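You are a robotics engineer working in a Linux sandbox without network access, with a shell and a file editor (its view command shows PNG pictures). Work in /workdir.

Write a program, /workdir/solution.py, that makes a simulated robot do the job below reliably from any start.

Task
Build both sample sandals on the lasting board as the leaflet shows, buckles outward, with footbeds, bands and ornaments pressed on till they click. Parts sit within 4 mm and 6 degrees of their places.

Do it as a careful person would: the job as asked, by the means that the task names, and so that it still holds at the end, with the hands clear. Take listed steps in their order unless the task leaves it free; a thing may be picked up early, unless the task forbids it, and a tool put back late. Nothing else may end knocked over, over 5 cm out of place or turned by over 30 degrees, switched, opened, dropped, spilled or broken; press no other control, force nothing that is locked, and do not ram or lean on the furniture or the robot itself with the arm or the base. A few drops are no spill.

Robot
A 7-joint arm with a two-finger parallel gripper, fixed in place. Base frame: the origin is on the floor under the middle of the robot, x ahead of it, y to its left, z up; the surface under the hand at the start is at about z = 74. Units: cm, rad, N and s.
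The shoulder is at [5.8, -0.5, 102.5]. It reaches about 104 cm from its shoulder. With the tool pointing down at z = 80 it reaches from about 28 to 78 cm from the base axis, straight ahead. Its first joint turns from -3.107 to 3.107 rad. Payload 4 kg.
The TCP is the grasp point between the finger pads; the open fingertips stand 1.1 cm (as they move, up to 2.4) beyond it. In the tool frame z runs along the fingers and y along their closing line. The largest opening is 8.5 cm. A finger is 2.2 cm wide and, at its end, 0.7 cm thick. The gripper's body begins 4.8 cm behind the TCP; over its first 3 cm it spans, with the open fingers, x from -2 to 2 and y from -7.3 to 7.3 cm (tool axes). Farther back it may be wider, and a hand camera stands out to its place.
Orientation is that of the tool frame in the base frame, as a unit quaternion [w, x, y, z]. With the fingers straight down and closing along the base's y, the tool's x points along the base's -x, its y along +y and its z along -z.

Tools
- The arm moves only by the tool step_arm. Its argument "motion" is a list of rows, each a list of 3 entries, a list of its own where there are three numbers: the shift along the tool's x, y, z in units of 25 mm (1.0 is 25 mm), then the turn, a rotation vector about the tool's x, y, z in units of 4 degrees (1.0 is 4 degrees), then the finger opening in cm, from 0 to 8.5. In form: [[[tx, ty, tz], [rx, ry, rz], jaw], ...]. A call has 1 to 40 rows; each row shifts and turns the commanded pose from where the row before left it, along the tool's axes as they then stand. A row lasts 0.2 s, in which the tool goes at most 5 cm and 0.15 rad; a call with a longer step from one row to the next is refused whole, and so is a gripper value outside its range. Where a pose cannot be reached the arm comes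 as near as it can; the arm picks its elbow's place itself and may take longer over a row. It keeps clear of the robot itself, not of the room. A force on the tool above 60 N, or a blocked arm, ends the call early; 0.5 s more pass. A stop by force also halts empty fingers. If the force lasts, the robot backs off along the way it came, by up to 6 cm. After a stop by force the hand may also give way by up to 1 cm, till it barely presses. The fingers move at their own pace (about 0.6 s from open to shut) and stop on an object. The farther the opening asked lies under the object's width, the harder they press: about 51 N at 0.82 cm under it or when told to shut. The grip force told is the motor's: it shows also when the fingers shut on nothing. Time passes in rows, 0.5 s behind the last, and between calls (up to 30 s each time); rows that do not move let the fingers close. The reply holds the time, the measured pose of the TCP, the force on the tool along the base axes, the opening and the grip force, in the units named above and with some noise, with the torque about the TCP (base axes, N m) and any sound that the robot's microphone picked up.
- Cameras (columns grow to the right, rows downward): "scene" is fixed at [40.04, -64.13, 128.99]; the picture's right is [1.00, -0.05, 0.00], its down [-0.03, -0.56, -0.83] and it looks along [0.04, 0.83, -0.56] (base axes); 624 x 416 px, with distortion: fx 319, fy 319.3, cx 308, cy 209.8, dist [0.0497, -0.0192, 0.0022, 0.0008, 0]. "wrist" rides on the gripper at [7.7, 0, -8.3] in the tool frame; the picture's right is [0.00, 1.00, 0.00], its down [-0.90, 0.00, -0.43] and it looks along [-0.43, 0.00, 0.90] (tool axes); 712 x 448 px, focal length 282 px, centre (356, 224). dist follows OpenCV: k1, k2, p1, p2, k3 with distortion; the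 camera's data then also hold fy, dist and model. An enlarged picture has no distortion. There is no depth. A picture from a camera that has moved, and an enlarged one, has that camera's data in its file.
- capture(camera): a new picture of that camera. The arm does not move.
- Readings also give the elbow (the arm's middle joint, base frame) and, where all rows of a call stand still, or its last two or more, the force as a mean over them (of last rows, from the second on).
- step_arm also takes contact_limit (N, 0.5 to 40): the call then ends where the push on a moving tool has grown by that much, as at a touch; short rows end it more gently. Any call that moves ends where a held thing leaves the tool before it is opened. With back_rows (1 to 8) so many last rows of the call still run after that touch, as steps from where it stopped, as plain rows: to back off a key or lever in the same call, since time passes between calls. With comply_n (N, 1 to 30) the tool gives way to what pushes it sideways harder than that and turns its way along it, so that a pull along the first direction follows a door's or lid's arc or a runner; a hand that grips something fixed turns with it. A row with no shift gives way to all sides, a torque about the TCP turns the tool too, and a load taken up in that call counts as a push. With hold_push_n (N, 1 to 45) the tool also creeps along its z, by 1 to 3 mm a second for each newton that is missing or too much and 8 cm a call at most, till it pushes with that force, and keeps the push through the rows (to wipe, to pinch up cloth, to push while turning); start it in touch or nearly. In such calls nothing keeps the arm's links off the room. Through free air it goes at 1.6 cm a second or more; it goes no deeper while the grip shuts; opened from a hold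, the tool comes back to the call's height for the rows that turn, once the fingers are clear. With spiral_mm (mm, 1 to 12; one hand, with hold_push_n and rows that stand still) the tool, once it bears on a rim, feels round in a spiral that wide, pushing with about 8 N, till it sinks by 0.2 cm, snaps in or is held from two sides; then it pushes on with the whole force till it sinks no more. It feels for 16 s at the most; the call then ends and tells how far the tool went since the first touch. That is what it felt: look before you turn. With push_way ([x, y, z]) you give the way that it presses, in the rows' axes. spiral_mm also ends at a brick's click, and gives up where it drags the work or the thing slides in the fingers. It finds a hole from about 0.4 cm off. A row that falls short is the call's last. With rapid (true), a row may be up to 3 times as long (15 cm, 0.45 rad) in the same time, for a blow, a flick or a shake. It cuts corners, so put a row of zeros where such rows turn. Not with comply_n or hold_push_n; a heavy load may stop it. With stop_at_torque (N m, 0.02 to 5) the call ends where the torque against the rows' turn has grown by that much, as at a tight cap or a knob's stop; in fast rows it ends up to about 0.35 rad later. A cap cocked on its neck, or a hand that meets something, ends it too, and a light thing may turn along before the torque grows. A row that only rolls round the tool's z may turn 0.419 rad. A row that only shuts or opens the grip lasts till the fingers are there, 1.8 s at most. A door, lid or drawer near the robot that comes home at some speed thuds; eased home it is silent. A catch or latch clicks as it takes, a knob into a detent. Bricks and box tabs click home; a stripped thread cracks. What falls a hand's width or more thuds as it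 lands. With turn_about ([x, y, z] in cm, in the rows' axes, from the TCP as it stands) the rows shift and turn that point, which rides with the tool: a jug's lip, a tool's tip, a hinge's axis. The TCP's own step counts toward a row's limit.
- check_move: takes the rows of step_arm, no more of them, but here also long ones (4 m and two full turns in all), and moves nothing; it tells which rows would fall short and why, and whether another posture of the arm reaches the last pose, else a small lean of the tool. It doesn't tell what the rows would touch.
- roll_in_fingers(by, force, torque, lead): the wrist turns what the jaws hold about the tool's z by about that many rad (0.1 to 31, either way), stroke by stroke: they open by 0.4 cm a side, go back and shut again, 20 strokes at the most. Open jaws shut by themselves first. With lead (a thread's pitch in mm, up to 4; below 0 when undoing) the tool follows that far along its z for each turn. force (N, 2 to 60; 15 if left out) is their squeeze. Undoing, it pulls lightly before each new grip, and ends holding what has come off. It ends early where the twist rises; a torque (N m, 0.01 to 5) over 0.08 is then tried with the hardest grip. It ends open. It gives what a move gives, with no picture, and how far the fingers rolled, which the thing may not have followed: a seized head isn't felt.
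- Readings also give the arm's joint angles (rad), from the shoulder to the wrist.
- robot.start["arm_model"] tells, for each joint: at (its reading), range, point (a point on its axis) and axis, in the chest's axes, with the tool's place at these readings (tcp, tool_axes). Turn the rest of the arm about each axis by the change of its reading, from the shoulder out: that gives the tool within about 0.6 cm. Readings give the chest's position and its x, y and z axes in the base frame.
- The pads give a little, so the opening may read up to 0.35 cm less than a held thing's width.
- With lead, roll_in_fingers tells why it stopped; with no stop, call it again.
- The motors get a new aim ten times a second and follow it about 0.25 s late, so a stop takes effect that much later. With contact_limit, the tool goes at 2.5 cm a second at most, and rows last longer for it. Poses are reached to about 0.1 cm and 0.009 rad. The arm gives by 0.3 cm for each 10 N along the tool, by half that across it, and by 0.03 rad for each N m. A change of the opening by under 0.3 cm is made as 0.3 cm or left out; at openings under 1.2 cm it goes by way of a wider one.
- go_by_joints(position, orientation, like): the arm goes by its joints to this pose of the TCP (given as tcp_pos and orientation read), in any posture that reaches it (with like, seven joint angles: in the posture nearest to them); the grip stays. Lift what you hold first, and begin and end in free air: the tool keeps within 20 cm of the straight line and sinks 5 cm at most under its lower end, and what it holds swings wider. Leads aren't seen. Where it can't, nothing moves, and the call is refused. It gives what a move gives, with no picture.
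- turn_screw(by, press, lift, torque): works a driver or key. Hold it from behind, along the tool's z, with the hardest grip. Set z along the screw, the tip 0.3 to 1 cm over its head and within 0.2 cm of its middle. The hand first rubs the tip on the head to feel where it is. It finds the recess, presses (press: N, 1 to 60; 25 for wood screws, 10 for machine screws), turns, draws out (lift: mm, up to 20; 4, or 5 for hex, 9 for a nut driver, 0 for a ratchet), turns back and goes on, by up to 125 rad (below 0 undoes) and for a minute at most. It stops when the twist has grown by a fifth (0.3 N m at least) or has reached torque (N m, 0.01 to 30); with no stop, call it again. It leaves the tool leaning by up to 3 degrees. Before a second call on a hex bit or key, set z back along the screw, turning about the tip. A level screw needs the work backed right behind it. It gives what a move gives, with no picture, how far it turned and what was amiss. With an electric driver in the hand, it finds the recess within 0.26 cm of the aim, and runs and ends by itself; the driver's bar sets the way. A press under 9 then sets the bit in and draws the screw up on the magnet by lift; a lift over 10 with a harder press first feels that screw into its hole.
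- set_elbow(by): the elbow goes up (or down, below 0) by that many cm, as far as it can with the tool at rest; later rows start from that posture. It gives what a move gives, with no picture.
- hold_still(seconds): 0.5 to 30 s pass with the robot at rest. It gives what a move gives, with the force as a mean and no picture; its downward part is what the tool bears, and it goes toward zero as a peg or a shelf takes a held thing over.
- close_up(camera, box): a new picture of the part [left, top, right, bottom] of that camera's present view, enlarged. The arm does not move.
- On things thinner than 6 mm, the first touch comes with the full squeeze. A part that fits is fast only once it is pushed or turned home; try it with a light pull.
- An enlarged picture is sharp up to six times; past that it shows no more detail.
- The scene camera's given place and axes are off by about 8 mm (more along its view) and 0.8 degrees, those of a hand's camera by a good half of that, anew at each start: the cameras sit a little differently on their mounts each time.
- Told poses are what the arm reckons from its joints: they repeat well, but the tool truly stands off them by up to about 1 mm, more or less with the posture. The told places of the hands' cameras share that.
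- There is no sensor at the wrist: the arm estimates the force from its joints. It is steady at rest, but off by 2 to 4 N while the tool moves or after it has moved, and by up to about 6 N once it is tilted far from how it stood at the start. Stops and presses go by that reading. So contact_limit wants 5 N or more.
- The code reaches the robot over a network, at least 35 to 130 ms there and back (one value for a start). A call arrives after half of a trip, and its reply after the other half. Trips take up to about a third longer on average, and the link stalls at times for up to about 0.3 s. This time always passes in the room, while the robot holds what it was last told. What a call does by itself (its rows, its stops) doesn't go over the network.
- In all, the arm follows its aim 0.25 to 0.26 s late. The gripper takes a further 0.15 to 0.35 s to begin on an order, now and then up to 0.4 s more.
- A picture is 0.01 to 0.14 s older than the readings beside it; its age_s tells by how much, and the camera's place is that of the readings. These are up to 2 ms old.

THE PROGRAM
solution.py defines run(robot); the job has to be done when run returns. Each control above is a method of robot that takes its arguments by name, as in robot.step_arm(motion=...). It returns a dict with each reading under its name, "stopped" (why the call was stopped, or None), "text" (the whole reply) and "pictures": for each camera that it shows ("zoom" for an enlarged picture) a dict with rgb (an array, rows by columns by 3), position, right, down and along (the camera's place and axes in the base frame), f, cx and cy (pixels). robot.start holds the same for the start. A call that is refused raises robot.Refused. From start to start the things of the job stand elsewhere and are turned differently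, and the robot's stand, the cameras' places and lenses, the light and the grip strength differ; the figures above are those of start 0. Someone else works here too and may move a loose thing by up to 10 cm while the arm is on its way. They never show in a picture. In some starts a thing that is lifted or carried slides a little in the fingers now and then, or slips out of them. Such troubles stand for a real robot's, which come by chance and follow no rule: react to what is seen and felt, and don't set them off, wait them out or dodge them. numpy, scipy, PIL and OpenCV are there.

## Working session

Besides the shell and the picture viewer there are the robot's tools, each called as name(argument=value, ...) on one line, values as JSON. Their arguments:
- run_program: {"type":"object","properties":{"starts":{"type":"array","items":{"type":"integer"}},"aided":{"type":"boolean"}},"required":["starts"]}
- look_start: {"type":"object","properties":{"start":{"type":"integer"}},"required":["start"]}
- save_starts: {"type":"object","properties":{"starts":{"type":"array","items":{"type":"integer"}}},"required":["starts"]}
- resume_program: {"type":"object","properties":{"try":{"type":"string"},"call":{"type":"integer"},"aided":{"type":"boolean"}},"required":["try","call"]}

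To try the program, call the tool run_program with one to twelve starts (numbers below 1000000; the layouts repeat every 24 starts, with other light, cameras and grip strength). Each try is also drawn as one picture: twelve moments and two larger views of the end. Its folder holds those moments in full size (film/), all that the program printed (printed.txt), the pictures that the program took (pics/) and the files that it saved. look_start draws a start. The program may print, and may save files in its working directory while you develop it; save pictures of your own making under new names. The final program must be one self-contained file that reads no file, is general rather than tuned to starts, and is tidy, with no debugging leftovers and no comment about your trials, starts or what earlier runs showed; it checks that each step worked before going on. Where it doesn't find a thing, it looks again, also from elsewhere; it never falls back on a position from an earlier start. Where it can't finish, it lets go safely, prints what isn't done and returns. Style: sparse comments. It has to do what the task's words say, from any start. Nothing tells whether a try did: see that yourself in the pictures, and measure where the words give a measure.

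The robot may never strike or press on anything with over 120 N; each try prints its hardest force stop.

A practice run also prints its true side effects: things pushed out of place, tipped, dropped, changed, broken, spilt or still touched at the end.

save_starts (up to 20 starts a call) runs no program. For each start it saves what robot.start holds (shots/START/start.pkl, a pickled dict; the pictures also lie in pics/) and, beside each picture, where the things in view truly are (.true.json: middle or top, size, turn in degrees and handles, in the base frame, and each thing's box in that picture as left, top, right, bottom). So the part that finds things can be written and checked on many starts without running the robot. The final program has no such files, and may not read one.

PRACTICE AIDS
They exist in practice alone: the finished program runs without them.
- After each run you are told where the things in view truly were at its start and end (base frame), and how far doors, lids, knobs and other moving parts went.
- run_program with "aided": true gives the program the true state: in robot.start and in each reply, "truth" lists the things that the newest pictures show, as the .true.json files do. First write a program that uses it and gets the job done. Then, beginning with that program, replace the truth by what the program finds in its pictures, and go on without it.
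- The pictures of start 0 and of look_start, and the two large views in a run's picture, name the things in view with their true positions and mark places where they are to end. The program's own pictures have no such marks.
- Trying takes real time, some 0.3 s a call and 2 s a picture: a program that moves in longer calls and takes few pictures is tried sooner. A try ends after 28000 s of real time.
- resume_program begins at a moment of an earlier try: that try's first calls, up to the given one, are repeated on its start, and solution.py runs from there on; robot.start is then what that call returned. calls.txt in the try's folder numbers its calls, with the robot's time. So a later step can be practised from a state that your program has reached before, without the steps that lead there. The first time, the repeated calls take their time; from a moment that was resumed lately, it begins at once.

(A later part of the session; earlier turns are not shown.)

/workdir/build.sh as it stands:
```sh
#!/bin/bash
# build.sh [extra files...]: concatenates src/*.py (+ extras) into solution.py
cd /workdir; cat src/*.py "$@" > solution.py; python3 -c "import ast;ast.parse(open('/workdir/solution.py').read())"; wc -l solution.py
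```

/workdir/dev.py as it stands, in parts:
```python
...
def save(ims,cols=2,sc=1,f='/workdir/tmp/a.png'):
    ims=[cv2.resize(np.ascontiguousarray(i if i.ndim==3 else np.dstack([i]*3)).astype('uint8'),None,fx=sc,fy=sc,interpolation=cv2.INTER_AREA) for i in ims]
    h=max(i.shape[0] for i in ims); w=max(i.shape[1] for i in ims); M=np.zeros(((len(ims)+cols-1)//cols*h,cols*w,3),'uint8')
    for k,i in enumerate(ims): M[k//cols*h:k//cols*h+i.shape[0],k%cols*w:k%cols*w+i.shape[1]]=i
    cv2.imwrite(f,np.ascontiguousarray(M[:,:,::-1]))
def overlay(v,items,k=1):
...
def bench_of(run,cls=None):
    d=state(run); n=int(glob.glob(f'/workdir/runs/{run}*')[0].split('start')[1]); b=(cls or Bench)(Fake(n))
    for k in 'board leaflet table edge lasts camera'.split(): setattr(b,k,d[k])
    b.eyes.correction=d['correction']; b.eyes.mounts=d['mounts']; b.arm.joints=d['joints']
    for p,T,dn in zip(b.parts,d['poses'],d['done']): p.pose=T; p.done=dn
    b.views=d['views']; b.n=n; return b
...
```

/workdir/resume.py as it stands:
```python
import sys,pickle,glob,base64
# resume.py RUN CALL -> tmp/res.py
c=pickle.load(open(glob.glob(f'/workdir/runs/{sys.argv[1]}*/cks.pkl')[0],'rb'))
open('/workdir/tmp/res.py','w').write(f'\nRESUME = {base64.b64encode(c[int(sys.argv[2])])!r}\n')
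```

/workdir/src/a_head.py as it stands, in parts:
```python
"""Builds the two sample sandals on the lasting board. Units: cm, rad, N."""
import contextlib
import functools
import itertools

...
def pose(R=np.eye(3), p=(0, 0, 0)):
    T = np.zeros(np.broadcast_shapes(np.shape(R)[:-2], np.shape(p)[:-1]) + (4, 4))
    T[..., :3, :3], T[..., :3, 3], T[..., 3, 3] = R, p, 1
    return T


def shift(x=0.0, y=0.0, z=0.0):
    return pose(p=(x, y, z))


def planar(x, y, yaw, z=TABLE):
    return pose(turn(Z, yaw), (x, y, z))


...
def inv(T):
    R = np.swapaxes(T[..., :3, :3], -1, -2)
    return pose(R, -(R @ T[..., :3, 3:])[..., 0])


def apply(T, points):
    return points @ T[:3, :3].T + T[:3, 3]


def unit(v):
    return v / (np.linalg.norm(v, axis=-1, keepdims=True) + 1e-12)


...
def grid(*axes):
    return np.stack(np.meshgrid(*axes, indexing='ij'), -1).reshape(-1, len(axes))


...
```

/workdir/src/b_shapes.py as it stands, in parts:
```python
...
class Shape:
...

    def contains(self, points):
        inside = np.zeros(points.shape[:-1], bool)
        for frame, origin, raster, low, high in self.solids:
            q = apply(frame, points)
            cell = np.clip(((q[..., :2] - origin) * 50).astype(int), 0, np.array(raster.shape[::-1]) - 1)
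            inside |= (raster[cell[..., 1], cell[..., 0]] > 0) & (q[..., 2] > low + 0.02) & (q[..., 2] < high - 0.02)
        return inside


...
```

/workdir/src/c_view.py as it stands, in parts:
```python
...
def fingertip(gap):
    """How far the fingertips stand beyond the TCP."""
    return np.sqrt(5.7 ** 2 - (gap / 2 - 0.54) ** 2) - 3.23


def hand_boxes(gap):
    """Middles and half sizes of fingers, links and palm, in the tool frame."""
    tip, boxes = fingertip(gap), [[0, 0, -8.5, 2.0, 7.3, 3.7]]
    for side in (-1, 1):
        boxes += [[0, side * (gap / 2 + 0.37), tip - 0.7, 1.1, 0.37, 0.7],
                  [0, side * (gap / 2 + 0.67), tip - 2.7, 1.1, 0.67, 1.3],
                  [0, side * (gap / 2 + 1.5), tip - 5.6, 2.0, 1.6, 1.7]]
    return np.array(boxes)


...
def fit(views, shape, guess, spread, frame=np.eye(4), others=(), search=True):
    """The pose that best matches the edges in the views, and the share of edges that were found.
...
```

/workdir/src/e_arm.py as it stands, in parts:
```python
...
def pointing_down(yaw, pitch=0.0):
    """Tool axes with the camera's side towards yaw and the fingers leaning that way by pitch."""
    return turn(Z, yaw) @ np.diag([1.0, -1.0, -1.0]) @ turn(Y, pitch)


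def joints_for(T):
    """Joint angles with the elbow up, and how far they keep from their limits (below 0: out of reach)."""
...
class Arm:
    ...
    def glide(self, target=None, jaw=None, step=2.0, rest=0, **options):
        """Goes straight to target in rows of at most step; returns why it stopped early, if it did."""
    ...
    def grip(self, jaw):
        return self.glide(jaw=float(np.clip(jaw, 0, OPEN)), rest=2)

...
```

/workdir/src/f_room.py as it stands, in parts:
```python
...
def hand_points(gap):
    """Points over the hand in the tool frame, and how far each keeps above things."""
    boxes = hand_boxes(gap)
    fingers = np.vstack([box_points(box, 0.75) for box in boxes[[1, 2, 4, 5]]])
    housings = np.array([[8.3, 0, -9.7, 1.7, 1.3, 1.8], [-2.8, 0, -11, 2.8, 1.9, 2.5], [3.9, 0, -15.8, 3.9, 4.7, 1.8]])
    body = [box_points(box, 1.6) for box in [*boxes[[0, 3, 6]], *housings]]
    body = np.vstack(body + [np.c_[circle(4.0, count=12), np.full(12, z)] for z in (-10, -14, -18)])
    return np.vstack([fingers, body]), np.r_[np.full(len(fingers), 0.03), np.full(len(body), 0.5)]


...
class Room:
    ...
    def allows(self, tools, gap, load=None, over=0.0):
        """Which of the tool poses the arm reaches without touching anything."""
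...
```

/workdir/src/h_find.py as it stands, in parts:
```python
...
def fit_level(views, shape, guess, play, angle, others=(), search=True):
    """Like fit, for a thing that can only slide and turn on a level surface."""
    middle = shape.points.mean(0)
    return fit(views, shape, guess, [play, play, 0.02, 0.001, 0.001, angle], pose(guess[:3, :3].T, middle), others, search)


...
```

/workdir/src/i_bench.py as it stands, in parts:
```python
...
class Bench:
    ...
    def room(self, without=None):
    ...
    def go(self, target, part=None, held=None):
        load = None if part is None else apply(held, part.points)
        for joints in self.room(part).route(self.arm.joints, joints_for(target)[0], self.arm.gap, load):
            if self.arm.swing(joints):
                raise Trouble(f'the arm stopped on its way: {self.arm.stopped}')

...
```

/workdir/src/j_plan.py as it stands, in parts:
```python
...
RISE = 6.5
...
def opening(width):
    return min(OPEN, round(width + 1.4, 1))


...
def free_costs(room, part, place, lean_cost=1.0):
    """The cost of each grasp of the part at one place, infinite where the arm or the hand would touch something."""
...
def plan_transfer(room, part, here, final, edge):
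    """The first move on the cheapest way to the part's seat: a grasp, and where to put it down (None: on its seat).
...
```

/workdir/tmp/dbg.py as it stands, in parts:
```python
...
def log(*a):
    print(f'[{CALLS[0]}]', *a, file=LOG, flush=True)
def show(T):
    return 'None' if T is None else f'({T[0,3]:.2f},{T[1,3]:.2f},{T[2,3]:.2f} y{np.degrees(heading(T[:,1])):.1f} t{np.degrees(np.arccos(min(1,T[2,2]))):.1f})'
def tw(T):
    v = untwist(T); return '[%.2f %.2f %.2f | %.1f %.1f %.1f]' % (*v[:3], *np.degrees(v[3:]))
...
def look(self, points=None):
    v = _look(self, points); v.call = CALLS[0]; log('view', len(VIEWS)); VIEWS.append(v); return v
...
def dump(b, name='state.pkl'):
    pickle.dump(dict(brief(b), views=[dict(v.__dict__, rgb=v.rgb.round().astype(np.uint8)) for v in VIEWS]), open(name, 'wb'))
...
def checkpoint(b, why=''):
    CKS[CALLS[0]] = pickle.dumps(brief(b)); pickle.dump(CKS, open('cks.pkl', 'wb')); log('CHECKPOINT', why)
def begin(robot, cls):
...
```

```bash
cd /workdir
python - <<'EOF'
import re
p='/workdir/src/b_shapes.py'; s=open(p).read()
s=s.replace('''    def contains(self, points):''','''    def squeezed(self, held, share):
        """The shape as it looks when the fingers have squeezed it to a share of its width."""
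        squeeze = inv(held) @ np.diag([1, share, 1, 1]) @ held
        shape = copy.copy(self)
        shape.points, shape.tangents = apply(squeeze, self.points), self.tangents @ squeeze[:3, :3].T
        shape.solids = [(frame @ np.linalg.inv(squeeze), *rest) for frame, *rest in self.solids]
        return shape

    def contains(self, points):''')
open(p,'w').write(s)
p='/workdir/src/a_head.py'; s=open(p).read()
s=s.replace("import contextlib\n","import contextlib\nimport copy\n")
open(p,'w').write(s)
p='/workdir/src/c_view.py'; s=open(p).read()
s=s.replace('''    tip, boxes = fingertip(gap), [[0, 0, -8.5, 2.0, 7.3, 3.7]]
''','''    tip, boxes = fingertip(gap), [[0, 0, -8.7, 2.0, 3.8, 3.4], [0, 0, -8.3, 1.3, 5.9 + gap / 6, 2.7]]
''')
open(p,'w').write(s)
p='/workdir/src/f_room.py'; s=open(p).read()
s=s.replace("boxes[[1, 2, 4, 5]]","boxes[[2, 3, 5, 6]]").replace("boxes[[0, 3, 6]]","boxes[[0, 1, 4, 7]]")
open(p,'w').write(s)
EOF
cat > tmp/x5.py <<'EOF'
def padded(part, T, m=1.0):
    p = apply(T, part.points)
    return (p[:, None] + grid((-m, m), (-m, m), (0,))).reshape(-1, 3)
def seat_of(b, p): return (p.base.pose if p.base else b.board) @ p.seat
def pick(b, part, k, under):
    arm = b.arm
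    grasp, width = part.grasps[k], part.widths[k]
    log('pick', part.name, 'grasp', grasp[:3,3].round(2), 'width', round(width, 2), 'lean', np.degrees(np.arccos(-(part.pose @ grasp)[2, 2])).round())
    arm.grip(opening(width))
    b.go(shift(z=RISE) @ part.pose @ grasp)
    v = b.eyes.look(padded(part, part.pose))
    T, share = fit_level([v], part.shape, part.pose, 0.6, 0.1)
    log('refit', show(part.pose), show(T), round(share, 2))
    part.pose = T
    arm.glide(shift(z=2) @ T @ grasp)
    arm.glide(T @ grasp, contact_limit=6, step=0.5)
    v2 = b.eyes.look(padded(part, part.pose))
    T2, share = fit([v, v2], part.shape, T, [.2,.2,.2,.02,.02,.02], search=False)
    log('two views', tw(inv(T) @ T2), round(share, 2), 'one', tw(inv(T) @ fit([v2], part.shape, T, [.2,.2,.2,.02,.02,.02], search=False)[0]))
    part.pose = T2
    for u in under: arm.grip(width - u)
    held = inv(arm.tool) @ part.pose
    log('held off by', tw(held @ grasp))
    arm.glide(shift(z=RISE) @ arm.aim, step=1.5)
    return held
def in_hand(b, part, held, v, width):
    res = []
    for s in np.arange(1.0, (b.arm.gap - .2) / width, -0.015):
        T, share = fit([v], part.shape.squeezed(held, s), v.tool @ held, [0.4, 0.2, 0.2, 0.02, 0.08, 0.03], frame=inv(held))
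        res.append((share, s, T))
    share, s, T = max(res, key=lambda r: r[0])
    new = inv(v.tool) @ T
    log('in hand moved', tw(new @ inv(held)), 'best', round(s, 3), round(share, 2), 'gap/width', round(b.arm.gap / width, 3), [round(r[0], 2) for r in res])
    return new
def mount(b, part, held, engage, offset, width):
    arm = b.arm
    seat = seat_of(b, part)
    goals = seat @ part.symmetries @ inv(held)
    q, s = joints_for(goals)
    k = np.argmax(np.minimum(s, .3) - goals[:, 2, 2] + 5 * b.room(part).allows(goals, opening(width))); sym = part.symmetries[k]
    if offset is None: offset = -3 * unit(goals[k][:3, 0] * [1, 1, 0]) + (engage + 3) * Z
    hover = shift(*offset) @ goals[k]
    b.go(hover, part, held)
    bs, bp = (part.base.shape, part.base.pose) if part.base else (b.board_shape, b.board)
    v = b.eyes.look(np.vstack([padded(part, arm.tool @ held), padded(part, seat)]))
    held = in_hand(b, part, held, v, width)
    T, share = fit([v], bs, bp, [.3,.3,.1,.005,.005,.03], others=[(part.shape, v.tool @ held)])
    log('base', show(bp), tw(inv(bp) @ T), round(share, 2))
    if part.base: part.base.pose = T
    else: b.board = T
    goal = seat_of(b, part) @ sym @ inv(held)
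    arm.glide(shift(z=offset[2]) @ goal)
    arm.glide(shift(z=engage + 0.4) @ goal, rest=1)
    log('off goal', tw(inv(shift(z=engage + 0.4) @ goal) @ arm.tool))
    return goal, held, sym
def check(b, part):
    v = b.eyes.look(padded(part, part.pose))
    T, share = fit([v], part.shape, part.pose, [.3,.3,.3,.02,.02,.03])
    log('placed', tw(inv(part.pose) @ T), round(share, 2)); part.pose = T; part.done = True
def tip_pose(at, way, lean, gap=0.0):
    R = pointing_down(way, lean)
    return pose(R, at + 1.1 * np.sign(lean) * R[:, 0] - fingertip(gap) * R[:, 2])
EOF
cat > tmp/x6.py <<'EOF'
def run(robot):
    b = begin(robot, Bench); arm = b.arm
    b.parts[2].pose = planar(64.2, 55, np.radians(40)); b.parts[5].pose = planar(56, 67.6, np.radians(-44))
    try:
        for i in (2, 3, 4):
            part = b.parts[i]
            here = free_costs(b.room(), part, part.pose); final = free_costs(b.room(part), part, seat_of(b, part), 2.0)
            k = (here + final).argmin(); width = part.widths[k]
            held = pick(b, part, k, (0.5, 1.0))
            goal, held, sym = mount(b, part, held, 1.5 if i < 4 else 0.5, np.array([0, -7 * part.side, 4.5]), width)
            arm.glide(shift(z=-0.2) @ goal, contact_limit=6, step=0.15)
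            log('stopped at', (arm.tool @ inv(goal))[:3, 3].round(2), (arm.tool[:3, 3] - goal[:3, 3]).round(2))
            arm.grip(opening(width))
            part.pose = seat_of(b, part)
            arm.glide(shift(z=RISE) @ arm.aim)
            check(b, part)
            checkpoint(b)
        arm.grip(0)
        T = tip_pose(apply(part.pose, np.array([1.4, 0, 1.0])), 0, 0)
        b.go(shift(z=2) @ T)
        arm.glide(shift(z=-.5) @ T, contact_limit=6, step=0.2)
        for n in range(8):
            arm.glide(shift(z=-.2) @ arm.aim, rest=2); log('z', (arm.tool[2, 3] - T[2, 3]).round(2))
            if arm.force[2] > 45: break
        arm.glide(shift(z=RISE) @ T); arm.grip(8.5)
        check(b, part); checkpoint(b)
    finally: dump(b)
EOF
python resume.py 016_start0 88 && ./build.sh tmp/dbg.py tmp/res.py tmp/x5.py tmp/x6.py
```

```text
1452 solution.py
```

resume_program(try="016_start0", call=88)

```text
start 0: the program ran to its end; ended at 267 s after 67 calls; force stops 0; side effects: none; picture: runs/017_start0/film.png
truly, at the start (base frame, cm): left outsole middle [63.0, 10.5, 75.1], turned 92.0 degrees; left midsole middle [72.7, 58.9, 74.5], turned 88.0 degrees; right outsole middle [62.1, 45.8, 75.1], turned 93.0 degrees; right midsole middle [70.6, 0.4, 74.5], turned 90.0 degrees; left footbed middle [62.9, -18.4, 74.5], turned -37.0 degrees; toe band middle [47.1, 7.7, 75.0], turned 7.0 degrees; flower ornament middle [46.6, 44.9, 74.5], turned -92.0 degrees; buckle band middle [41.3, 54.1, 75.0], turned -56.0 degrees; instep band middle [36.6, 1.7, 75.1], turned 54.0 degrees; concho ornament middle [46.0, 15.3, 74.5], turned 112.0 degrees; right footbed middle [61.8, 74.9, 74.5], turned 46.0 degrees; toe band middle [43.9,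 73.1, 75.0], turned 171.0 degrees; flower ornament middle [45.0, 28.5, 74.5], turned 168.0 degrees; buckle band middle [51.4, -0.9, 75.0], turned -91.0 degrees; instep band middle [46.4, 66.1, 75.1], turned 105.0 degrees; concho ornament middle [50.8, 53.7, 74.5], turned -17.0 degrees
truly, at the end (base frame, cm): left outsole middle [62.1, 22.9, 76.7], turned 90.0 degrees; left midsole middle [62.1, 22.9, 76.9], turned 90.0 degrees; right outsole middle [62.1, 33.3, 76.7], turned 90.0 degrees; right midsole middle [62.0, 33.4, 77.7], turned 91.0 degrees; left footbed middle [62.1, 22.9, 78.0], turned 90.0 degrees; toe band middle [47.1, 7.7, 75.0], turned 7.0 degrees; flower ornament middle [46.6, 44.9, 74.5], turned -92.0 degrees; buckle band middle [41.3, 54.1, 75.0], turned -56.0 degrees; instep band middle [36.6, 1.7, 75.1], turned 54.0 degrees; concho ornament middle [46.0, 15.3, 74.5], turned 112.0 degrees; right footbed middle [56.0, 67.6, 74.5], turned 46.0 degrees; toe band middle [43.9, 73.1, 75.0], turned 171.0 degrees; flower ornament middle [45.0, 28.5, 74.5], turned 168.0 degrees; buckle band middle [51.4, -0.9, 75.0], turned -91.0 degrees; instep band middle [46.4, 66.1, 75.1], turned 105.0 degrees; concho ornament middle [50.8, 53.7, 74.5], turned -17.0 degrees
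```

```bash
cd /workdir && cat runs/017*/log.txt | sed 's/joints allow.*//; s/mean force: \[[^]]*\]//'
```

```text
[89]     hold_still 0 {'seconds': 0.5} [55.38, 65.26, 84.35] F [2.2, 0.3, -2.7] gap 1.48 0.1  
[90] pick left midsole grasp [-5.31 -0.    1.93] width 7.42 lean 14.0
[91]     step_arm 3  [55.38, 65.26, 84.35] F [2.2, 0.3, -2.8] gap 8.47 0.0   
[93] view 0
[93] refit (64.20,55.00,74.00 y130.0 t0.0) (64.06,54.93,74.00 y129.8 t0.0) 0.99
[94]     step_arm 3  [59.95, 51.53, 77.96] F [2.2, -1.6, -0.4] gap 8.47 0.1  
[95]     step_arm 4 {'contact_limit': 6} [60.0, 51.49, 75.9] F [0.6, 0.1, 0.4] gap 8.47 0.1  
[96] view 1
[96] two views [0.02 -0.02 -0.01 | -0.2 0.3 0.1] 0.97 one [0.03 -0.05 -0.01 | 0.0 0.3 0.0]
[97]     step_arm 3  [60.0, 51.49, 75.94] F [0.5, 0.2, 0.6] gap 7.48 24.7   
[98]     step_arm 3  [60.0, 51.49, 75.95] F [0.5, 0.0, 0.9] gap 7.48 48.9   
[98] held off by [0.04 -0.01 0.02 | -0.1 -0.4 -0.2]
[99]     step_arm 5  [60.03, 51.47, 82.33] F [1.5, -1.5, -0.9] gap 7.48 48.4  
[101] view 2
[101] in hand moved [0.11 0.05 -0.12 | -0.0 0.6 0.0] best 0.985 0.98 gap/width 1.008 [np.float64(0.97), np.float64(0.98)]
[101] base (61.93,22.85,75.70 y89.9 t0.4) [-0.02 0.05 0.00 | -0.0 -0.0 -0.0] 0.82
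[102]     step_arm 4  [56.49, 22.93, 82.8] F [1.0, -1.8, 0.5] gap 7.48 49.1  
[103]     step_arm 3  [56.55, 22.98, 80.16] F [0.1, -2.8, 0.5] gap 7.48 48.7  
[103] off goal [0.06 -0.04 -0.01 | -0.0 0.0 0.3]
[104]     step_arm 15 {'contact_limit': 6} [56.57, 22.98, 78.33] F [0.6, -1.5, 2.2] gap 7.48 49.1 stopped in row 15: the force on the tool changed by as much as was asked; the commanded pose now lies on the row's line, as far along as the tool got 
[104] stopped at [0.01 0.1  0.13] [0.07 0.04 0.1 ]
[105]     step_arm 3  [56.57, 22.99, 78.27] F [-0.3, -1.6, 0.6] gap 8.53 0.1   
[106]     step_arm 4  [56.58, 22.91, 84.86] F [0.3, -1.8, -0.3] gap 8.53 0.1  
[107] view 3
[107] placed [-0.02 -0.01 0.00 | 0.0 0.0 -0.2] 0.95
[107] CHECKPOINT 
[107] pick right midsole grasp [2.6  0.18 2.19] width 5.59 lean 0.0
[108]     step_arm 3  [56.6, 22.91, 84.77] F [0.9, -2.0, 0.4] gap 7.05 0.1   
[110] view 4
[110] refit (70.54,0.28,74.00 y90.1 t0.0) (70.49,0.30,74.01 y90.1 t0.0) 0.83
[111]     step_arm 3  [73.09, 0.46, 78.19] F [1.1, -2.5, 0.9] gap 7.05 0.1  
[112]     step_arm 5 {'contact_limit': 6} [73.07, 0.46, 76.15] F [2.1, -0.8, 0.7] gap 7.05 0.0  
[113] view 5
[113] two views [-0.01 -0.01 0.09 | -0.0 0.1 -0.0] 0.99 one [-0.01 -0.02 0.08 | 0.0 0.1 -0.0]
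[114]     step_arm 3  [73.07, 0.46, 76.2] F [2.0, 0.0, 1.0] gap 5.68 25.5   
[115]     step_arm 3  [73.09, 0.46, 76.2] F [2.2, -1.0, 0.1] gap 5.68 49.1   
[115] held off by [-0.00 -0.02 -0.08 | 0.1 -0.4 -0.1]
[116]     step_arm 5  [73.13, 0.45, 82.71] F [0.7, -0.7, -0.1] gap 5.68 49.4  
[118] view 6
[118] in hand moved [0.03 0.08 -0.04 | -0.1 0.2 0.3] best 1.0 0.93 gap/width 1.017 [np.float64(0.93), np.float64(0.89)]
[118] base (61.99,33.29,75.77 y90.0 t0.2) [-0.03 0.08 0.01 | 0.0 -0.0 0.4] 0.7
[119]     step_arm 4  [64.52, 33.56, 83.06] F [2.1, -0.3, 0.4] gap 5.68 49.1  
[120]     step_arm 3  [64.55, 33.63, 80.4] F [-0.4, -1.2, -1.2] gap 5.68 48.8  
[120] off goal [0.02 -0.01 0.05 | -0.2 0.1 0.1]
[121]     step_arm 15 {'contact_limit': 6} [64.51, 33.67, 79.92] F [0.0, -1.1, 1.4] gap 5.68 49.6 stopped in row 6: the force on the tool changed by as much as was asked; the commanded pose now lies on the row's line, as far along as the tool got 
[121] stopped at [-0.1  -0.02  1.47] [-0.02  0.05  1.37]
[122]     step_arm 3  [64.54, 33.59, 79.93] F [0.3, 0.4, 0.6] gap 7.05 0.1   
[123]     step_arm 4  [64.59, 33.59, 86.45] F [0.1, -0.7, 1.0] gap 7.05 0.0  
[124] view 7
[124] placed [0.04 0.00 0.14 | -0.1 0.0 0.9] 0.52
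[124] CHECKPOINT 
[124] pick left footbed grasp [ 2.6  -0.18  2.19] width 5.59 lean 0.0
[125]     step_arm 3  [64.59, 33.59, 86.41] F [-0.1, -0.4, 1.6] gap 7.05 0.0   
[127] view 8
[127] refit (62.89,-18.53,74.00 y-36.6 t0.0) (62.75,-18.33,74.01 y-36.5 t0.0) 0.91
[128]     step_arm 3  [61.12, -20.33, 78.19] F [1.8, -0.1, 0.3] gap 7.05 0.1  
[129]     step_arm 5 {'contact_limit': 6} [61.07, -20.33, 76.17] F [1.3, -1.4, 0.2] gap 7.05 0.0  
[130] view 9
[130] two views [0.05 -0.01 0.08 | -0.0 0.2 -0.0] 1.0 one [0.05 -0.02 0.08 | 0.0 0.0 0.0]
[131]     step_arm 3  [61.06, -20.34, 76.2] F [0.9, -1.1, 0.1] gap 5.68 29.6   
[132]     step_arm 3  [61.07, -20.34, 76.2] F [1.0, -0.9, 0.8] gap 5.68 49.5   
[132] held off by [0.04 0.04 -0.07 | -0.1 0.0 -0.2]
[133]     step_arm 5  [61.08, -20.29, 82.69] F [1.7, -0.1, 0.9] gap 5.68 49.3  
[135] view 10
[135] in hand moved [-0.09 0.02 -0.06 | 0.1 0.3 0.6] best 1.0 0.96 gap/width 1.017 [np.float64(0.96), np.float64(0.9)]
[135] base (61.90,22.89,76.40 y89.7 t0.4) [0.03 -0.04 0.01 | -0.0 -0.0 -0.2] 0.84
[136]     step_arm 4  [64.61, 22.65, 83.92] F [0.9, 1.9, 0.6] gap 5.68 49.5  
[137]     step_arm 3  [64.6, 22.68, 80.31] F [2.0, -0.7, 0.4] gap 5.68 49.4  
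[137] off goal [0.01 0.02 0.05 | -0.1 -0.1 -0.2]
[138]     step_arm 8 {'contact_limit': 6} [64.66, 22.7, 79.73] F [0.9, -2.6, 1.2] gap 5.68 49.4 stopped in row 8: the force on the tool changed by as much as was asked; the commanded pose now lies on the row's line, as far along as the tool got 
[138] stopped at [ 0.02 -0.42  0.43] [ 0.07 -0.    0.27]
[139]     step_arm 3  [64.66, 22.7, 79.72] F [1.2, -2.6, 0.7] gap 7.05 0.0   
[140]     step_arm 4  [64.55, 22.67, 86.17] F [-0.2, -0.7, 0.1] gap 7.05 0.0  
[141] view 11
[141] placed [0.04 -0.02 0.26 | -0.0 0.1 0.1] 0.99
[141] CHECKPOINT 
[142]     step_arm 3  [64.58, 22.7, 86.22] F [-0.2, -0.7, 0.0] gap 0.0 36.9   
[144]     step_arm 13 {'contact_limit': 6} [63.42, 22.81, 80.96] F [-1.2, -0.8, 3.5] gap 0.0 41.0  
[145]     step_arm 3  [63.42, 22.83, 80.96] F [-2.2, -1.2, 6.5] gap 0.0 40.8   
[145] z -0.15
[146]     step_arm 3  [63.43, 22.84, 80.95] F [-3.3, -1.8, 9.3] gap 0.0 40.7   
[146] z -0.16
[147]     step_arm 3  [63.44, 22.84, 80.95] F [-4.3, -2.2, 12.3] gap 0.0 40.6   
[147] z -0.16
[148]     step_arm 3  [63.46, 22.85, 80.94] F [-5.3, -2.6, 15.2] gap 0.0 40.3   
[148] z -0.17
[149]     step_arm 3  [63.46, 22.85, 80.94] F [-6.2, -3.0, 17.9] gap 0.0 40.8   
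[149] z -0.17
[150]     step_arm 3  [63.46, 22.85, 80.94] F [-5.8, -3.3, 20.5] gap 0.0 41.7   
[150] z -0.17
[151]     step_arm 3  [63.48, 22.85, 80.92] F [-6.6, -3.8, 23.0] gap 0.0 40.8   
[151] z -0.19
[152]     step_arm 3  [63.41, 22.82, 80.85] F [-10.2, -3.5, 25.9] gap 0.0 40.9   
[152] z -0.26
[153]     step_arm 5  [63.41, 22.82, 87.68] F [1.3, -0.7, -2.1] gap 0.0 36.8  
[154]     step_arm 3  [63.41, 22.84, 87.65] F [1.5, -0.9, -1.8] gap 8.53 0.1   
[155] view 12
[155] placed [-0.01 0.02 -0.10 | -0.0 -0.1 0.1] 0.99
[155] CHECKPOINT 
```

```bash
cd /workdir && cat > tmp/v1.py <<'EOF'
exec(open('/workdir/dev.py').read())
b=bench_of('017'); V=b.views
o=b.parts[1]
save([overlay(V[6],[(o.shape,o.pose)],1.3),overlay(V[7],[],1.3),overlay(V[10],[(b.parts[2].shape,b.parts[2].pose)],1.3),overlay(V[12],[(b.parts[4].shape,b.parts[4].pose)],1.3)],2)
EOF
python tmp/v1.py
```

```text
(no output)
```

View /workdir/tmp/a.png

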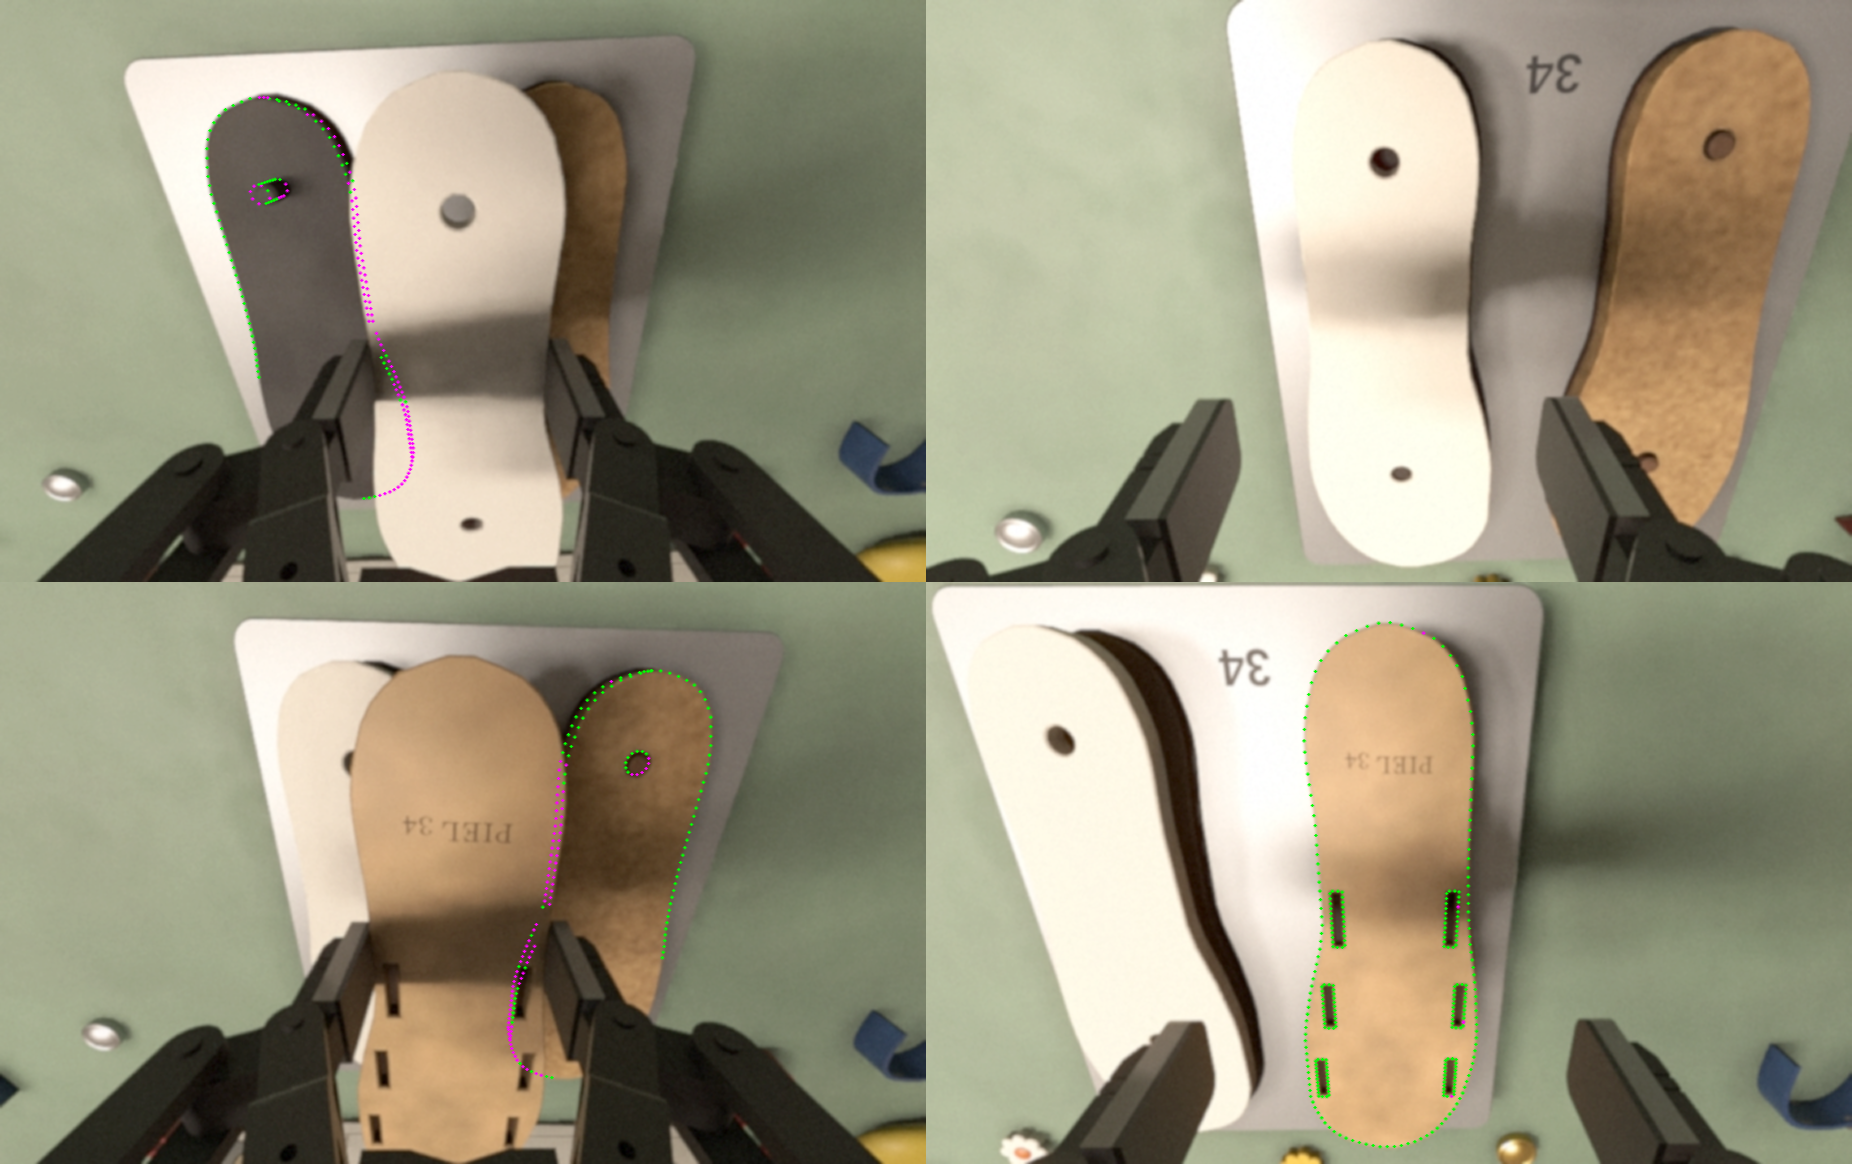

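```bash
cd /workdir && cat > tmp/x6.py <<'EOF'
def run(robot):
    b = begin(robot, Bench); arm = b.arm
    try:
        part = b.parts[4]
        arm.grip(0)
        T = tip_pose(apply(seat_of(b, part), np.array([1.4, 0, 1.0])), 0, 0)
        b.go(shift(z=2) @ T)
        arm.glide(shift(z=-.5) @ T, contact_limit=6, step=0.2)
        for n in (20, 30, 38, 45):
            arm.glide(rest=14, hold_push_n=n); log('z', (arm.tool[2, 3] - T[2, 3]).round(2))
        arm.aim = arm.tool
        arm.glide(shift(z=RISE) @ T); arm.grip(8.5)
        check(b, part); checkpoint(b)
        for i in (8, 10):
            part = b.parts[i]
            for it in range(3):
                room = b.room(part)
                final = np.min([free_costs(room, part, seat_of(b, part) @ s, 2.0) for s in part.symmetries], 0)
                k, place = plan_transfer(room, part, free_costs(b.room(), part, part.pose), final, b.edge); width = part.widths[k]
                held = pick(b, part, k, (0.2, 0.5))
                if place is None: break
                goal = place @ inv(held)
                b.go(shift(z=4) @ goal, part, held)
                v = b.eyes.look(padded(part, arm.tool @ held)); held = in_hand(b, part, held, v, width); goal = place @ inv(held)
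                arm.glide(shift(z=.5) @ goal); arm.glide(shift(z=-.1) @ goal, contact_limit=5, step=.15)
                arm.grip(opening(width)); arm.glide(shift(z=RISE) @ arm.aim); part.pose = place; checkpoint(b)
            goal, held, sym = mount(b, part, held, 0.6, None, width)
            arm.glide(shift(z=-0.2) @ goal, contact_limit=6, step=0.15)
            log('stopped at', (arm.tool[:3, 3] - goal[:3, 3]).round(2))
            for n in (10, 20, 30):
                arm.glide(rest=10, hold_push_n=n, push_way=(-arm.aim[2, :3]).tolist()); log('at', (arm.tool[:3, 3] - goal[:3, 3]).round(2))
            arm.aim = arm.tool; 
            arm.glide(shift(z=1.5) @ goal, jaw=arm.jaw) if False else None
            arm.grip(opening(width))
            part.pose = seat_of(b, part) @ sym
            arm.glide(shift(z=RISE) @ goal)
            check(b, part); checkpoint(b)
    finally: dump(b)
EOF
python resume.py 017_start0 155 && ./build.sh tmp/dbg.py tmp/res.py tmp/x5.py tmp/x6.py; cat > lg.sh <<'EOF'
#!/bin/bash
cat /workdir/runs/$1*/log.txt | sed 's/joints allow[^]]*\]//; s/mean force: \[[^]]*\]//; s/; the commanded pose now lies.*got//; s/the force on the tool changed by as much as was asked/TOUCH/; s/np.float64//g; s/contact_limit/cl/; s/    step_arm/ s/'
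EOF
chmod +x lg.sh
```

```text
1463 solution.py
```

resume_program(try="017_start0", call=155)

```text
start 0: the program ran to its end; ended at 405 s after 74 calls; force stops 0; side effects: none; picture: runs/018_start0/film.png
truly, at the start (base frame, cm): left outsole middle [63.0, 10.5, 75.1], turned 92.0 degrees; left midsole middle [72.7, 58.9, 74.5], turned 88.0 degrees; right outsole middle [62.1, 45.8, 75.1], turned 93.0 degrees; right midsole middle [70.6, 0.4, 74.5], turned 90.0 degrees; left footbed middle [62.9, -18.4, 74.5], turned -37.0 degrees; toe band middle [47.1, 7.7, 75.0], turned 7.0 degrees; flower ornament middle [46.6, 44.9, 74.5], turned -92.0 degrees; buckle band middle [41.3, 54.1, 75.0], turned -56.0 degrees; instep band middle [36.6, 1.7, 75.1], turned 54.0 degrees; concho ornament middle [46.0, 15.3, 74.5], turned 112.0 degrees; right footbed middle [61.8, 74.9, 74.5], turned 46.0 degrees; toe band middle [43.9, 73.1, 75.0], turned 171.0 degrees; flower ornament middle [45.0, 28.5, 74.5], turned 168.0 degrees; buckle band middle [51.4, -0.9, 75.0], turned -91.0 degrees; instep band middle [46.4, 66.1, 75.1], turned 105.0 degrees; concho ornament middle [50.8, 53.7, 74.5], turned -17.0 degrees
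truly, at the end (base frame, cm): left outsole middle [62.0, 22.8, 76.7], turned 90.0 degrees; left midsole middle [62.1, 22.9, 76.9], turned 89.0 degrees; right outsole middle [62.1, 33.4, 76.7], turned 90.0 degrees; right midsole middle [62.0, 33.5, 77.7], turned 91.0 degrees; left footbed middle [62.0, 22.8, 78.0], turned 89.0 degrees; toe band middle [55.4, 23.1, 79.8], turned 89.0 degrees; flower ornament middle [46.6, 44.9, 74.5], turned -92.0 degrees; buckle band middle [59.3, 22.8, 80.2], turned 89.0 degrees; instep band middle [36.6, 1.7, 75.1], turned 54.0 degrees; concho ornament middle [46.0, 15.3, 74.5], turned 112.0 degrees; right footbed middle [56.0, 67.6, 74.5], turned 46.0 degrees; flower ornament middle [45.0, 28.5, 74.5], turned 168.0 degrees; buckle band middle [51.4, -0.9, 75.0], turned -91.0 degrees; lasting board middle [62.0, 28.0, 75.0], turned 90.0 degrees; leaflet middle [31.6, 28.0, 87.3], turned 90.0 degrees; shoe last middle [39.0, -15.0, 77.8], turned 90.0 degrees
```

```bash
cd /workdir && ./lg.sh 018
```

```text
[156]     hold_still 0 {'seconds': 0.5} [63.4, 22.85, 87.62] F [1.5, -0.9, -1.8] gap 8.53 0.1  
[158]  s 3  [63.4, 22.86, 87.62] F [1.5, -0.9, -1.7] gap 0.0 37.9   
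[160]  s 13 {'cl': 6} [63.32, 22.86, 80.85] F [0.0, -0.6, 1.7] gap 0.0 41.3 stopped in row 13: TOUCH
[161]  s 15 {'hold_push_n': 20} [63.35, 22.86, 80.84] F [-6.9, -3.5, 20.5] gap 0.0 40.5   
[161] z -0.01
[162]  s 15 {'hold_push_n': 30} [63.39, 22.84, 80.84] F [-10.3, -4.8, 29.3] gap 0.0 41.1   
[162] z -0.01
[163]  s 15 {'hold_push_n': 38} [63.4, 22.84, 80.83] F [-13.7, -6.3, 38.1] gap 0.0 41.7   
[163] z -0.02
[164]  s 15 {'hold_push_n': 45} [63.41, 22.83, 80.83] F [-16.8, -7.5, 45.5] gap 0.0 41.0   
[164] z -0.02
[165]  s 4  [63.36, 22.8, 84.35] F [1.7, -1.0, -0.9] gap 0.0 37.6  
[166]  s 3  [63.38, 22.86, 84.35] F [1.5, -0.3, -0.4] gap 8.47 0.1   
[167] view 0
[167] placed [0.08 -0.03 0.00 | -0.0 0.0 -0.1] 0.98
[167] CHECKPOINT 
[167] pick left buckle band grasp [1.24 0.   1.59] width 5.77 lean 4.0
[168]  s 3  [63.38, 22.86, 84.36] F [1.5, -0.4, -0.5] gap 7.19 0.0   
[170] view 1
[170] refit (43.05,55.32,75.00 y123.7 t90.0) (43.09,55.29,75.00 y123.5 t90.0) 0.93
[171]  s 3  [41.75, 54.39, 78.17] F [0.5, -1.2, 0.9] gap 7.19 0.1  
[172]  s 4 {'cl': 6} [41.83, 54.47, 76.25] F [0.8, -2.9, 0.1] gap 7.19 0.0  
[173] view 2
[173] two views [-0.00 -0.01 -0.01 | 0.0 -0.0 0.0] 0.92 one [0.00 -0.02 -0.03 | 0.1 0.2 -0.2]
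[174]  s 3  [41.82, 54.46, 76.24] F [0.6, -2.2, 0.4] gap 5.77 19.1   
[175]  s 3  [41.82, 54.46, 76.24] F [0.6, -2.2, 0.4] gap 5.77 24.5   
[175] held off by [-0.06 0.01 -0.01 | -0.1 0.2 -0.3]
[176]  s 5  [41.8, 54.43, 82.73] F [0.2, -1.2, -0.8] gap 5.77 24.8  
[178] view 3
[178] in hand moved [0.04 0.07 -0.03 | 0.2 -0.6 0.2] best 1.0 0.95 gap/width 1.0 [(0.95), (0.71), (0.63)]
[179]  s 2  [32.57, 59.99, 76.63] F [-0.6, -1.3, -0.1] gap 5.77 24.4  
[180]  s 4 {'cl': 5} [32.58, 59.9, 76.23] F [0.6, -0.8, 2.9] gap 5.77 24.9  
[181]  s 3  [32.57, 59.91, 76.13] F [0.7, 0.3, 0.2] gap 7.19 0.0   
[182]  s 4  [32.62, 59.89, 82.55] F [1.1, -0.2, -1.0] gap 7.19 0.1  
[182] CHECKPOINT 
[182] pick left buckle band grasp [1.37 0.   3.04] width 5.77 lean 44.0
[183]  s 3  [32.62, 59.9, 82.6] F [1.2, -0.2, -0.6] gap 7.19 0.0   
[185] view 4
[185] refit (34.07,59.44,75.00 y75.0 t90.0) (33.92,59.49,75.00 y75.0 t90.0) 0.92
[186]  s 3  [30.96, 60.29, 78.4] F [3.6, 0.0, 3.3] gap 7.19 0.1  
[187]  s 4 {'cl': 6} [30.99, 60.25, 76.38] F [1.7, -1.4, 1.5] gap 7.19 0.1  
[188] view 5
[188] two views [0.04 -0.01 -0.01 | 0.0 0.1 -0.1] 0.93 one [0.05 -0.01 -0.03 | 0.0 0.0 -0.2]
[189]  s 3  [30.99, 60.27, 76.4] F [1.8, -1.5, 1.4] gap 5.77 17.7   
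[190]  s 3  [30.99, 60.27, 76.41] F [1.8, -1.5, 1.4] gap 5.77 24.9   
[190] held off by [0.01 0.00 -0.00 | -0.0 0.0 0.1]
[191]  s 5  [31.0, 60.25, 82.9] F [0.4, -2.7, -0.1] gap 5.77 24.7  
[195] view 6
[195] in hand moved [0.14 0.05 -0.06 | -0.5 0.5 1.0] best 0.985 0.87 gap/width 1.0 [(0.81), (0.87), (0.63)]
[195] base (62.04,22.83,77.58 y89.6 t0.4) [0.07 0.32 -0.05 | 0.0 -0.1 -0.1] 0.71
[196]  s 2  [58.13, 22.94, 84.65] F [0.8, -2.2, 0.1] gap 5.77 25.1  
[197]  s 3  [58.09, 22.92, 82.04] F [0.0, -2.9, -0.5] gap 5.77 24.7  
[197] off goal [0.03 -0.03 -0.02 | 0.2 -0.1 -0.0]
[198]  s 8 {'cl': 6} [58.06, 22.97, 81.54] F [0.2, -1.6, 1.0] gap 5.77 25.2 stopped in row 6: TOUCH
[198] stopped at [-0.07  0.02  0.49]
[199]  s 11 {'hold_push_n': 10, 'push_way': [0.72, 0.02, 0.69]} [57.91, 22.96, 81.24] F [-5.1, -4.0, 10.0] gap 5.77 25.2   
[199] at [-0.22  0.01  0.19]
[200]  s 11 {'hold_push_n': 20, 'push_way': [0.72, 0.02, 0.69]} [58.06, 22.94, 80.64] F [-6.0, -5.1, 19.9] gap 5.77 26.8   
[200] at [-0.07 -0.01 -0.41]
[201]  s 11 {'hold_push_n': 30, 'push_way': [0.72, 0.02, 0.69]} [58.21, 22.94, 80.6] F [-8.2, -6.7, 29.3] gap 5.77 27.3   
[201] at [ 0.08 -0.01 -0.45]
[202]  s 3  [58.19, 22.89, 80.64] F [0.8, -3.3, 1.1] gap 7.19 0.1   
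[203]  s 4  [58.19, 23.11, 85.82] F [1.4, -3.3, 0.2] gap 7.19 0.0  
[204] view 7
[204] placed [0.11 0.02 -0.01 | 0.0 0.2 -0.1] 0.83
[204] CHECKPOINT 
[204] pick left toe band grasp [1.28 0.   3.03] width 6.08 lean 48.0
[205]  s 3  [58.22, 23.07, 85.67] F [1.4, -3.0, 0.2] gap 7.48 0.1   
[210] view 8
[210] refit (46.76,9.68,75.00 y-172.9 t90.0) (46.78,9.69,75.00 y-172.8 t90.0) 0.96
[211]  s 3  [47.17, 6.7, 78.22] F [-0.2, 0.2, -2.7] gap 7.48 0.0  
[212]  s 5 {'cl': 6} [47.23, 6.63, 76.24] F [0.4, -0.6, -1.9] gap 7.48 0.0  
[213] view 9
[213] two views [0.12 -0.01 -0.00 | 0.2 0.1 -0.3] 0.79 one [0.07 -0.06 -0.02 | 0.0 0.2 -0.3]
[214]  s 3  [47.23, 6.64, 76.28] F [-0.1, -1.4, -2.7] gap 6.09 18.4   
[215]  s 3  [47.23, 6.64, 76.28] F [-0.1, -1.3, -2.7] gap 6.09 24.9   
[215] held off by [0.13 -0.04 -0.05 | 0.3 -0.2 0.1]
[216]  s 5  [47.16, 6.69, 82.85] F [1.9, -0.6, -2.9] gap 6.09 24.6  
[220] view 10
[220] in hand moved [-0.13 0.12 0.00 | -0.1 3.5 -0.0] best 1.0 0.77 gap/width 1.002 [(0.77), (0.69), (0.64)]
[220] base (62.11,23.15,77.52 y89.5 t0.3) [-0.14 -0.02 -0.00 | -0.0 -0.0 -0.1] 0.66
[221]  s 2  [54.18, 23.35, 84.56] F [1.1, -1.5, -1.3] gap 6.09 24.6  
[222]  s 3  [54.14, 23.33, 81.94] F [-0.1, -2.7, 0.6] gap 6.09 24.6  
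[222] off goal [-0.01 0.01 0.01 | -0.1 -0.0 -0.1]
[223]  s 9 {'cl': 6} [54.13, 23.27, 80.95] F [1.6, -2.9, 2.3] gap 6.09 24.4 stopped in row 9: TOUCH
[223] stopped at [ 0.   -0.05  0.  ]
[224]  s 11 {'hold_push_n': 10, 'push_way': [0.71, -0.0, 0.71]} [54.17, 23.26, 80.92] F [-0.7, -4.0, 8.9] gap 6.09 24.5   
[224] at [ 0.04 -0.06 -0.03]
[225]  s 11 {'hold_push_n': 20, 'push_way': [0.71, -0.0, 0.71]} [54.21, 23.29, 80.69] F [-2.8, -4.9, 19.8] gap 6.09 26.5   
[225] at [ 0.08 -0.03 -0.26]
[226]  s 11 {'hold_push_n': 30, 'push_way': [0.71, -0.0, 0.71]} [54.2, 23.27, 80.55] F [-4.3, -7.2, 28.7] gap 6.09 26.8    heard: snap
[226] at [ 0.07 -0.05 -0.4 ]
[227]  s 3  [54.08, 23.26, 80.6] F [2.9, -2.9, 2.0] gap 7.51 0.1   
[228]  s 4  [54.25, 23.35, 85.98] F [3.1, -2.3, -0.6] gap 7.51 0.0  
[229] view 11
[229] placed [0.17 0.01 -0.10 | 0.1 0.3 -0.2] 0.81
[229] CHECKPOINT 
```

```bash
cd /workdir && grep -h heard runs/01[5-8]*/log.txt | cut -c1-120; cat > tmp/v1.py <<'EOF'
exec(open('/workdir/dev.py').read())
b=bench_of('018'); V=b.views
o=b.parts[4]; T=fit([V[0]],o.shape,o.pose,[.4,.4,.3,.02,.02,.03])[0]
save([overlay(V[6],[(o.shape,T)],1.3),overlay(V[7],[(b.parts[8].shape,b.parts[8].pose),(o.shape,T)],1.3),overlay(V[10],[(o.shape,T)],1.3),overlay(V[11],[(b.parts[10].shape,b.parts[10].pose)],1.3)],2)
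EOF
python tmp/v1.py
```

```text
[152]     step_arm 3  [63.41, 22.82, 80.85] F [-10.2, -3.5, 25.9] gap 0.0 40.9  mean force: [-9.63, -3.82, 25.87] joints
[226]     step_arm 11 {'hold_push_n': 30, 'push_way': [0.71, -0.0, 0.71]} [54.2, 23.27, 80.55] F [-4.3, -7.2, 28.7] gap 
```

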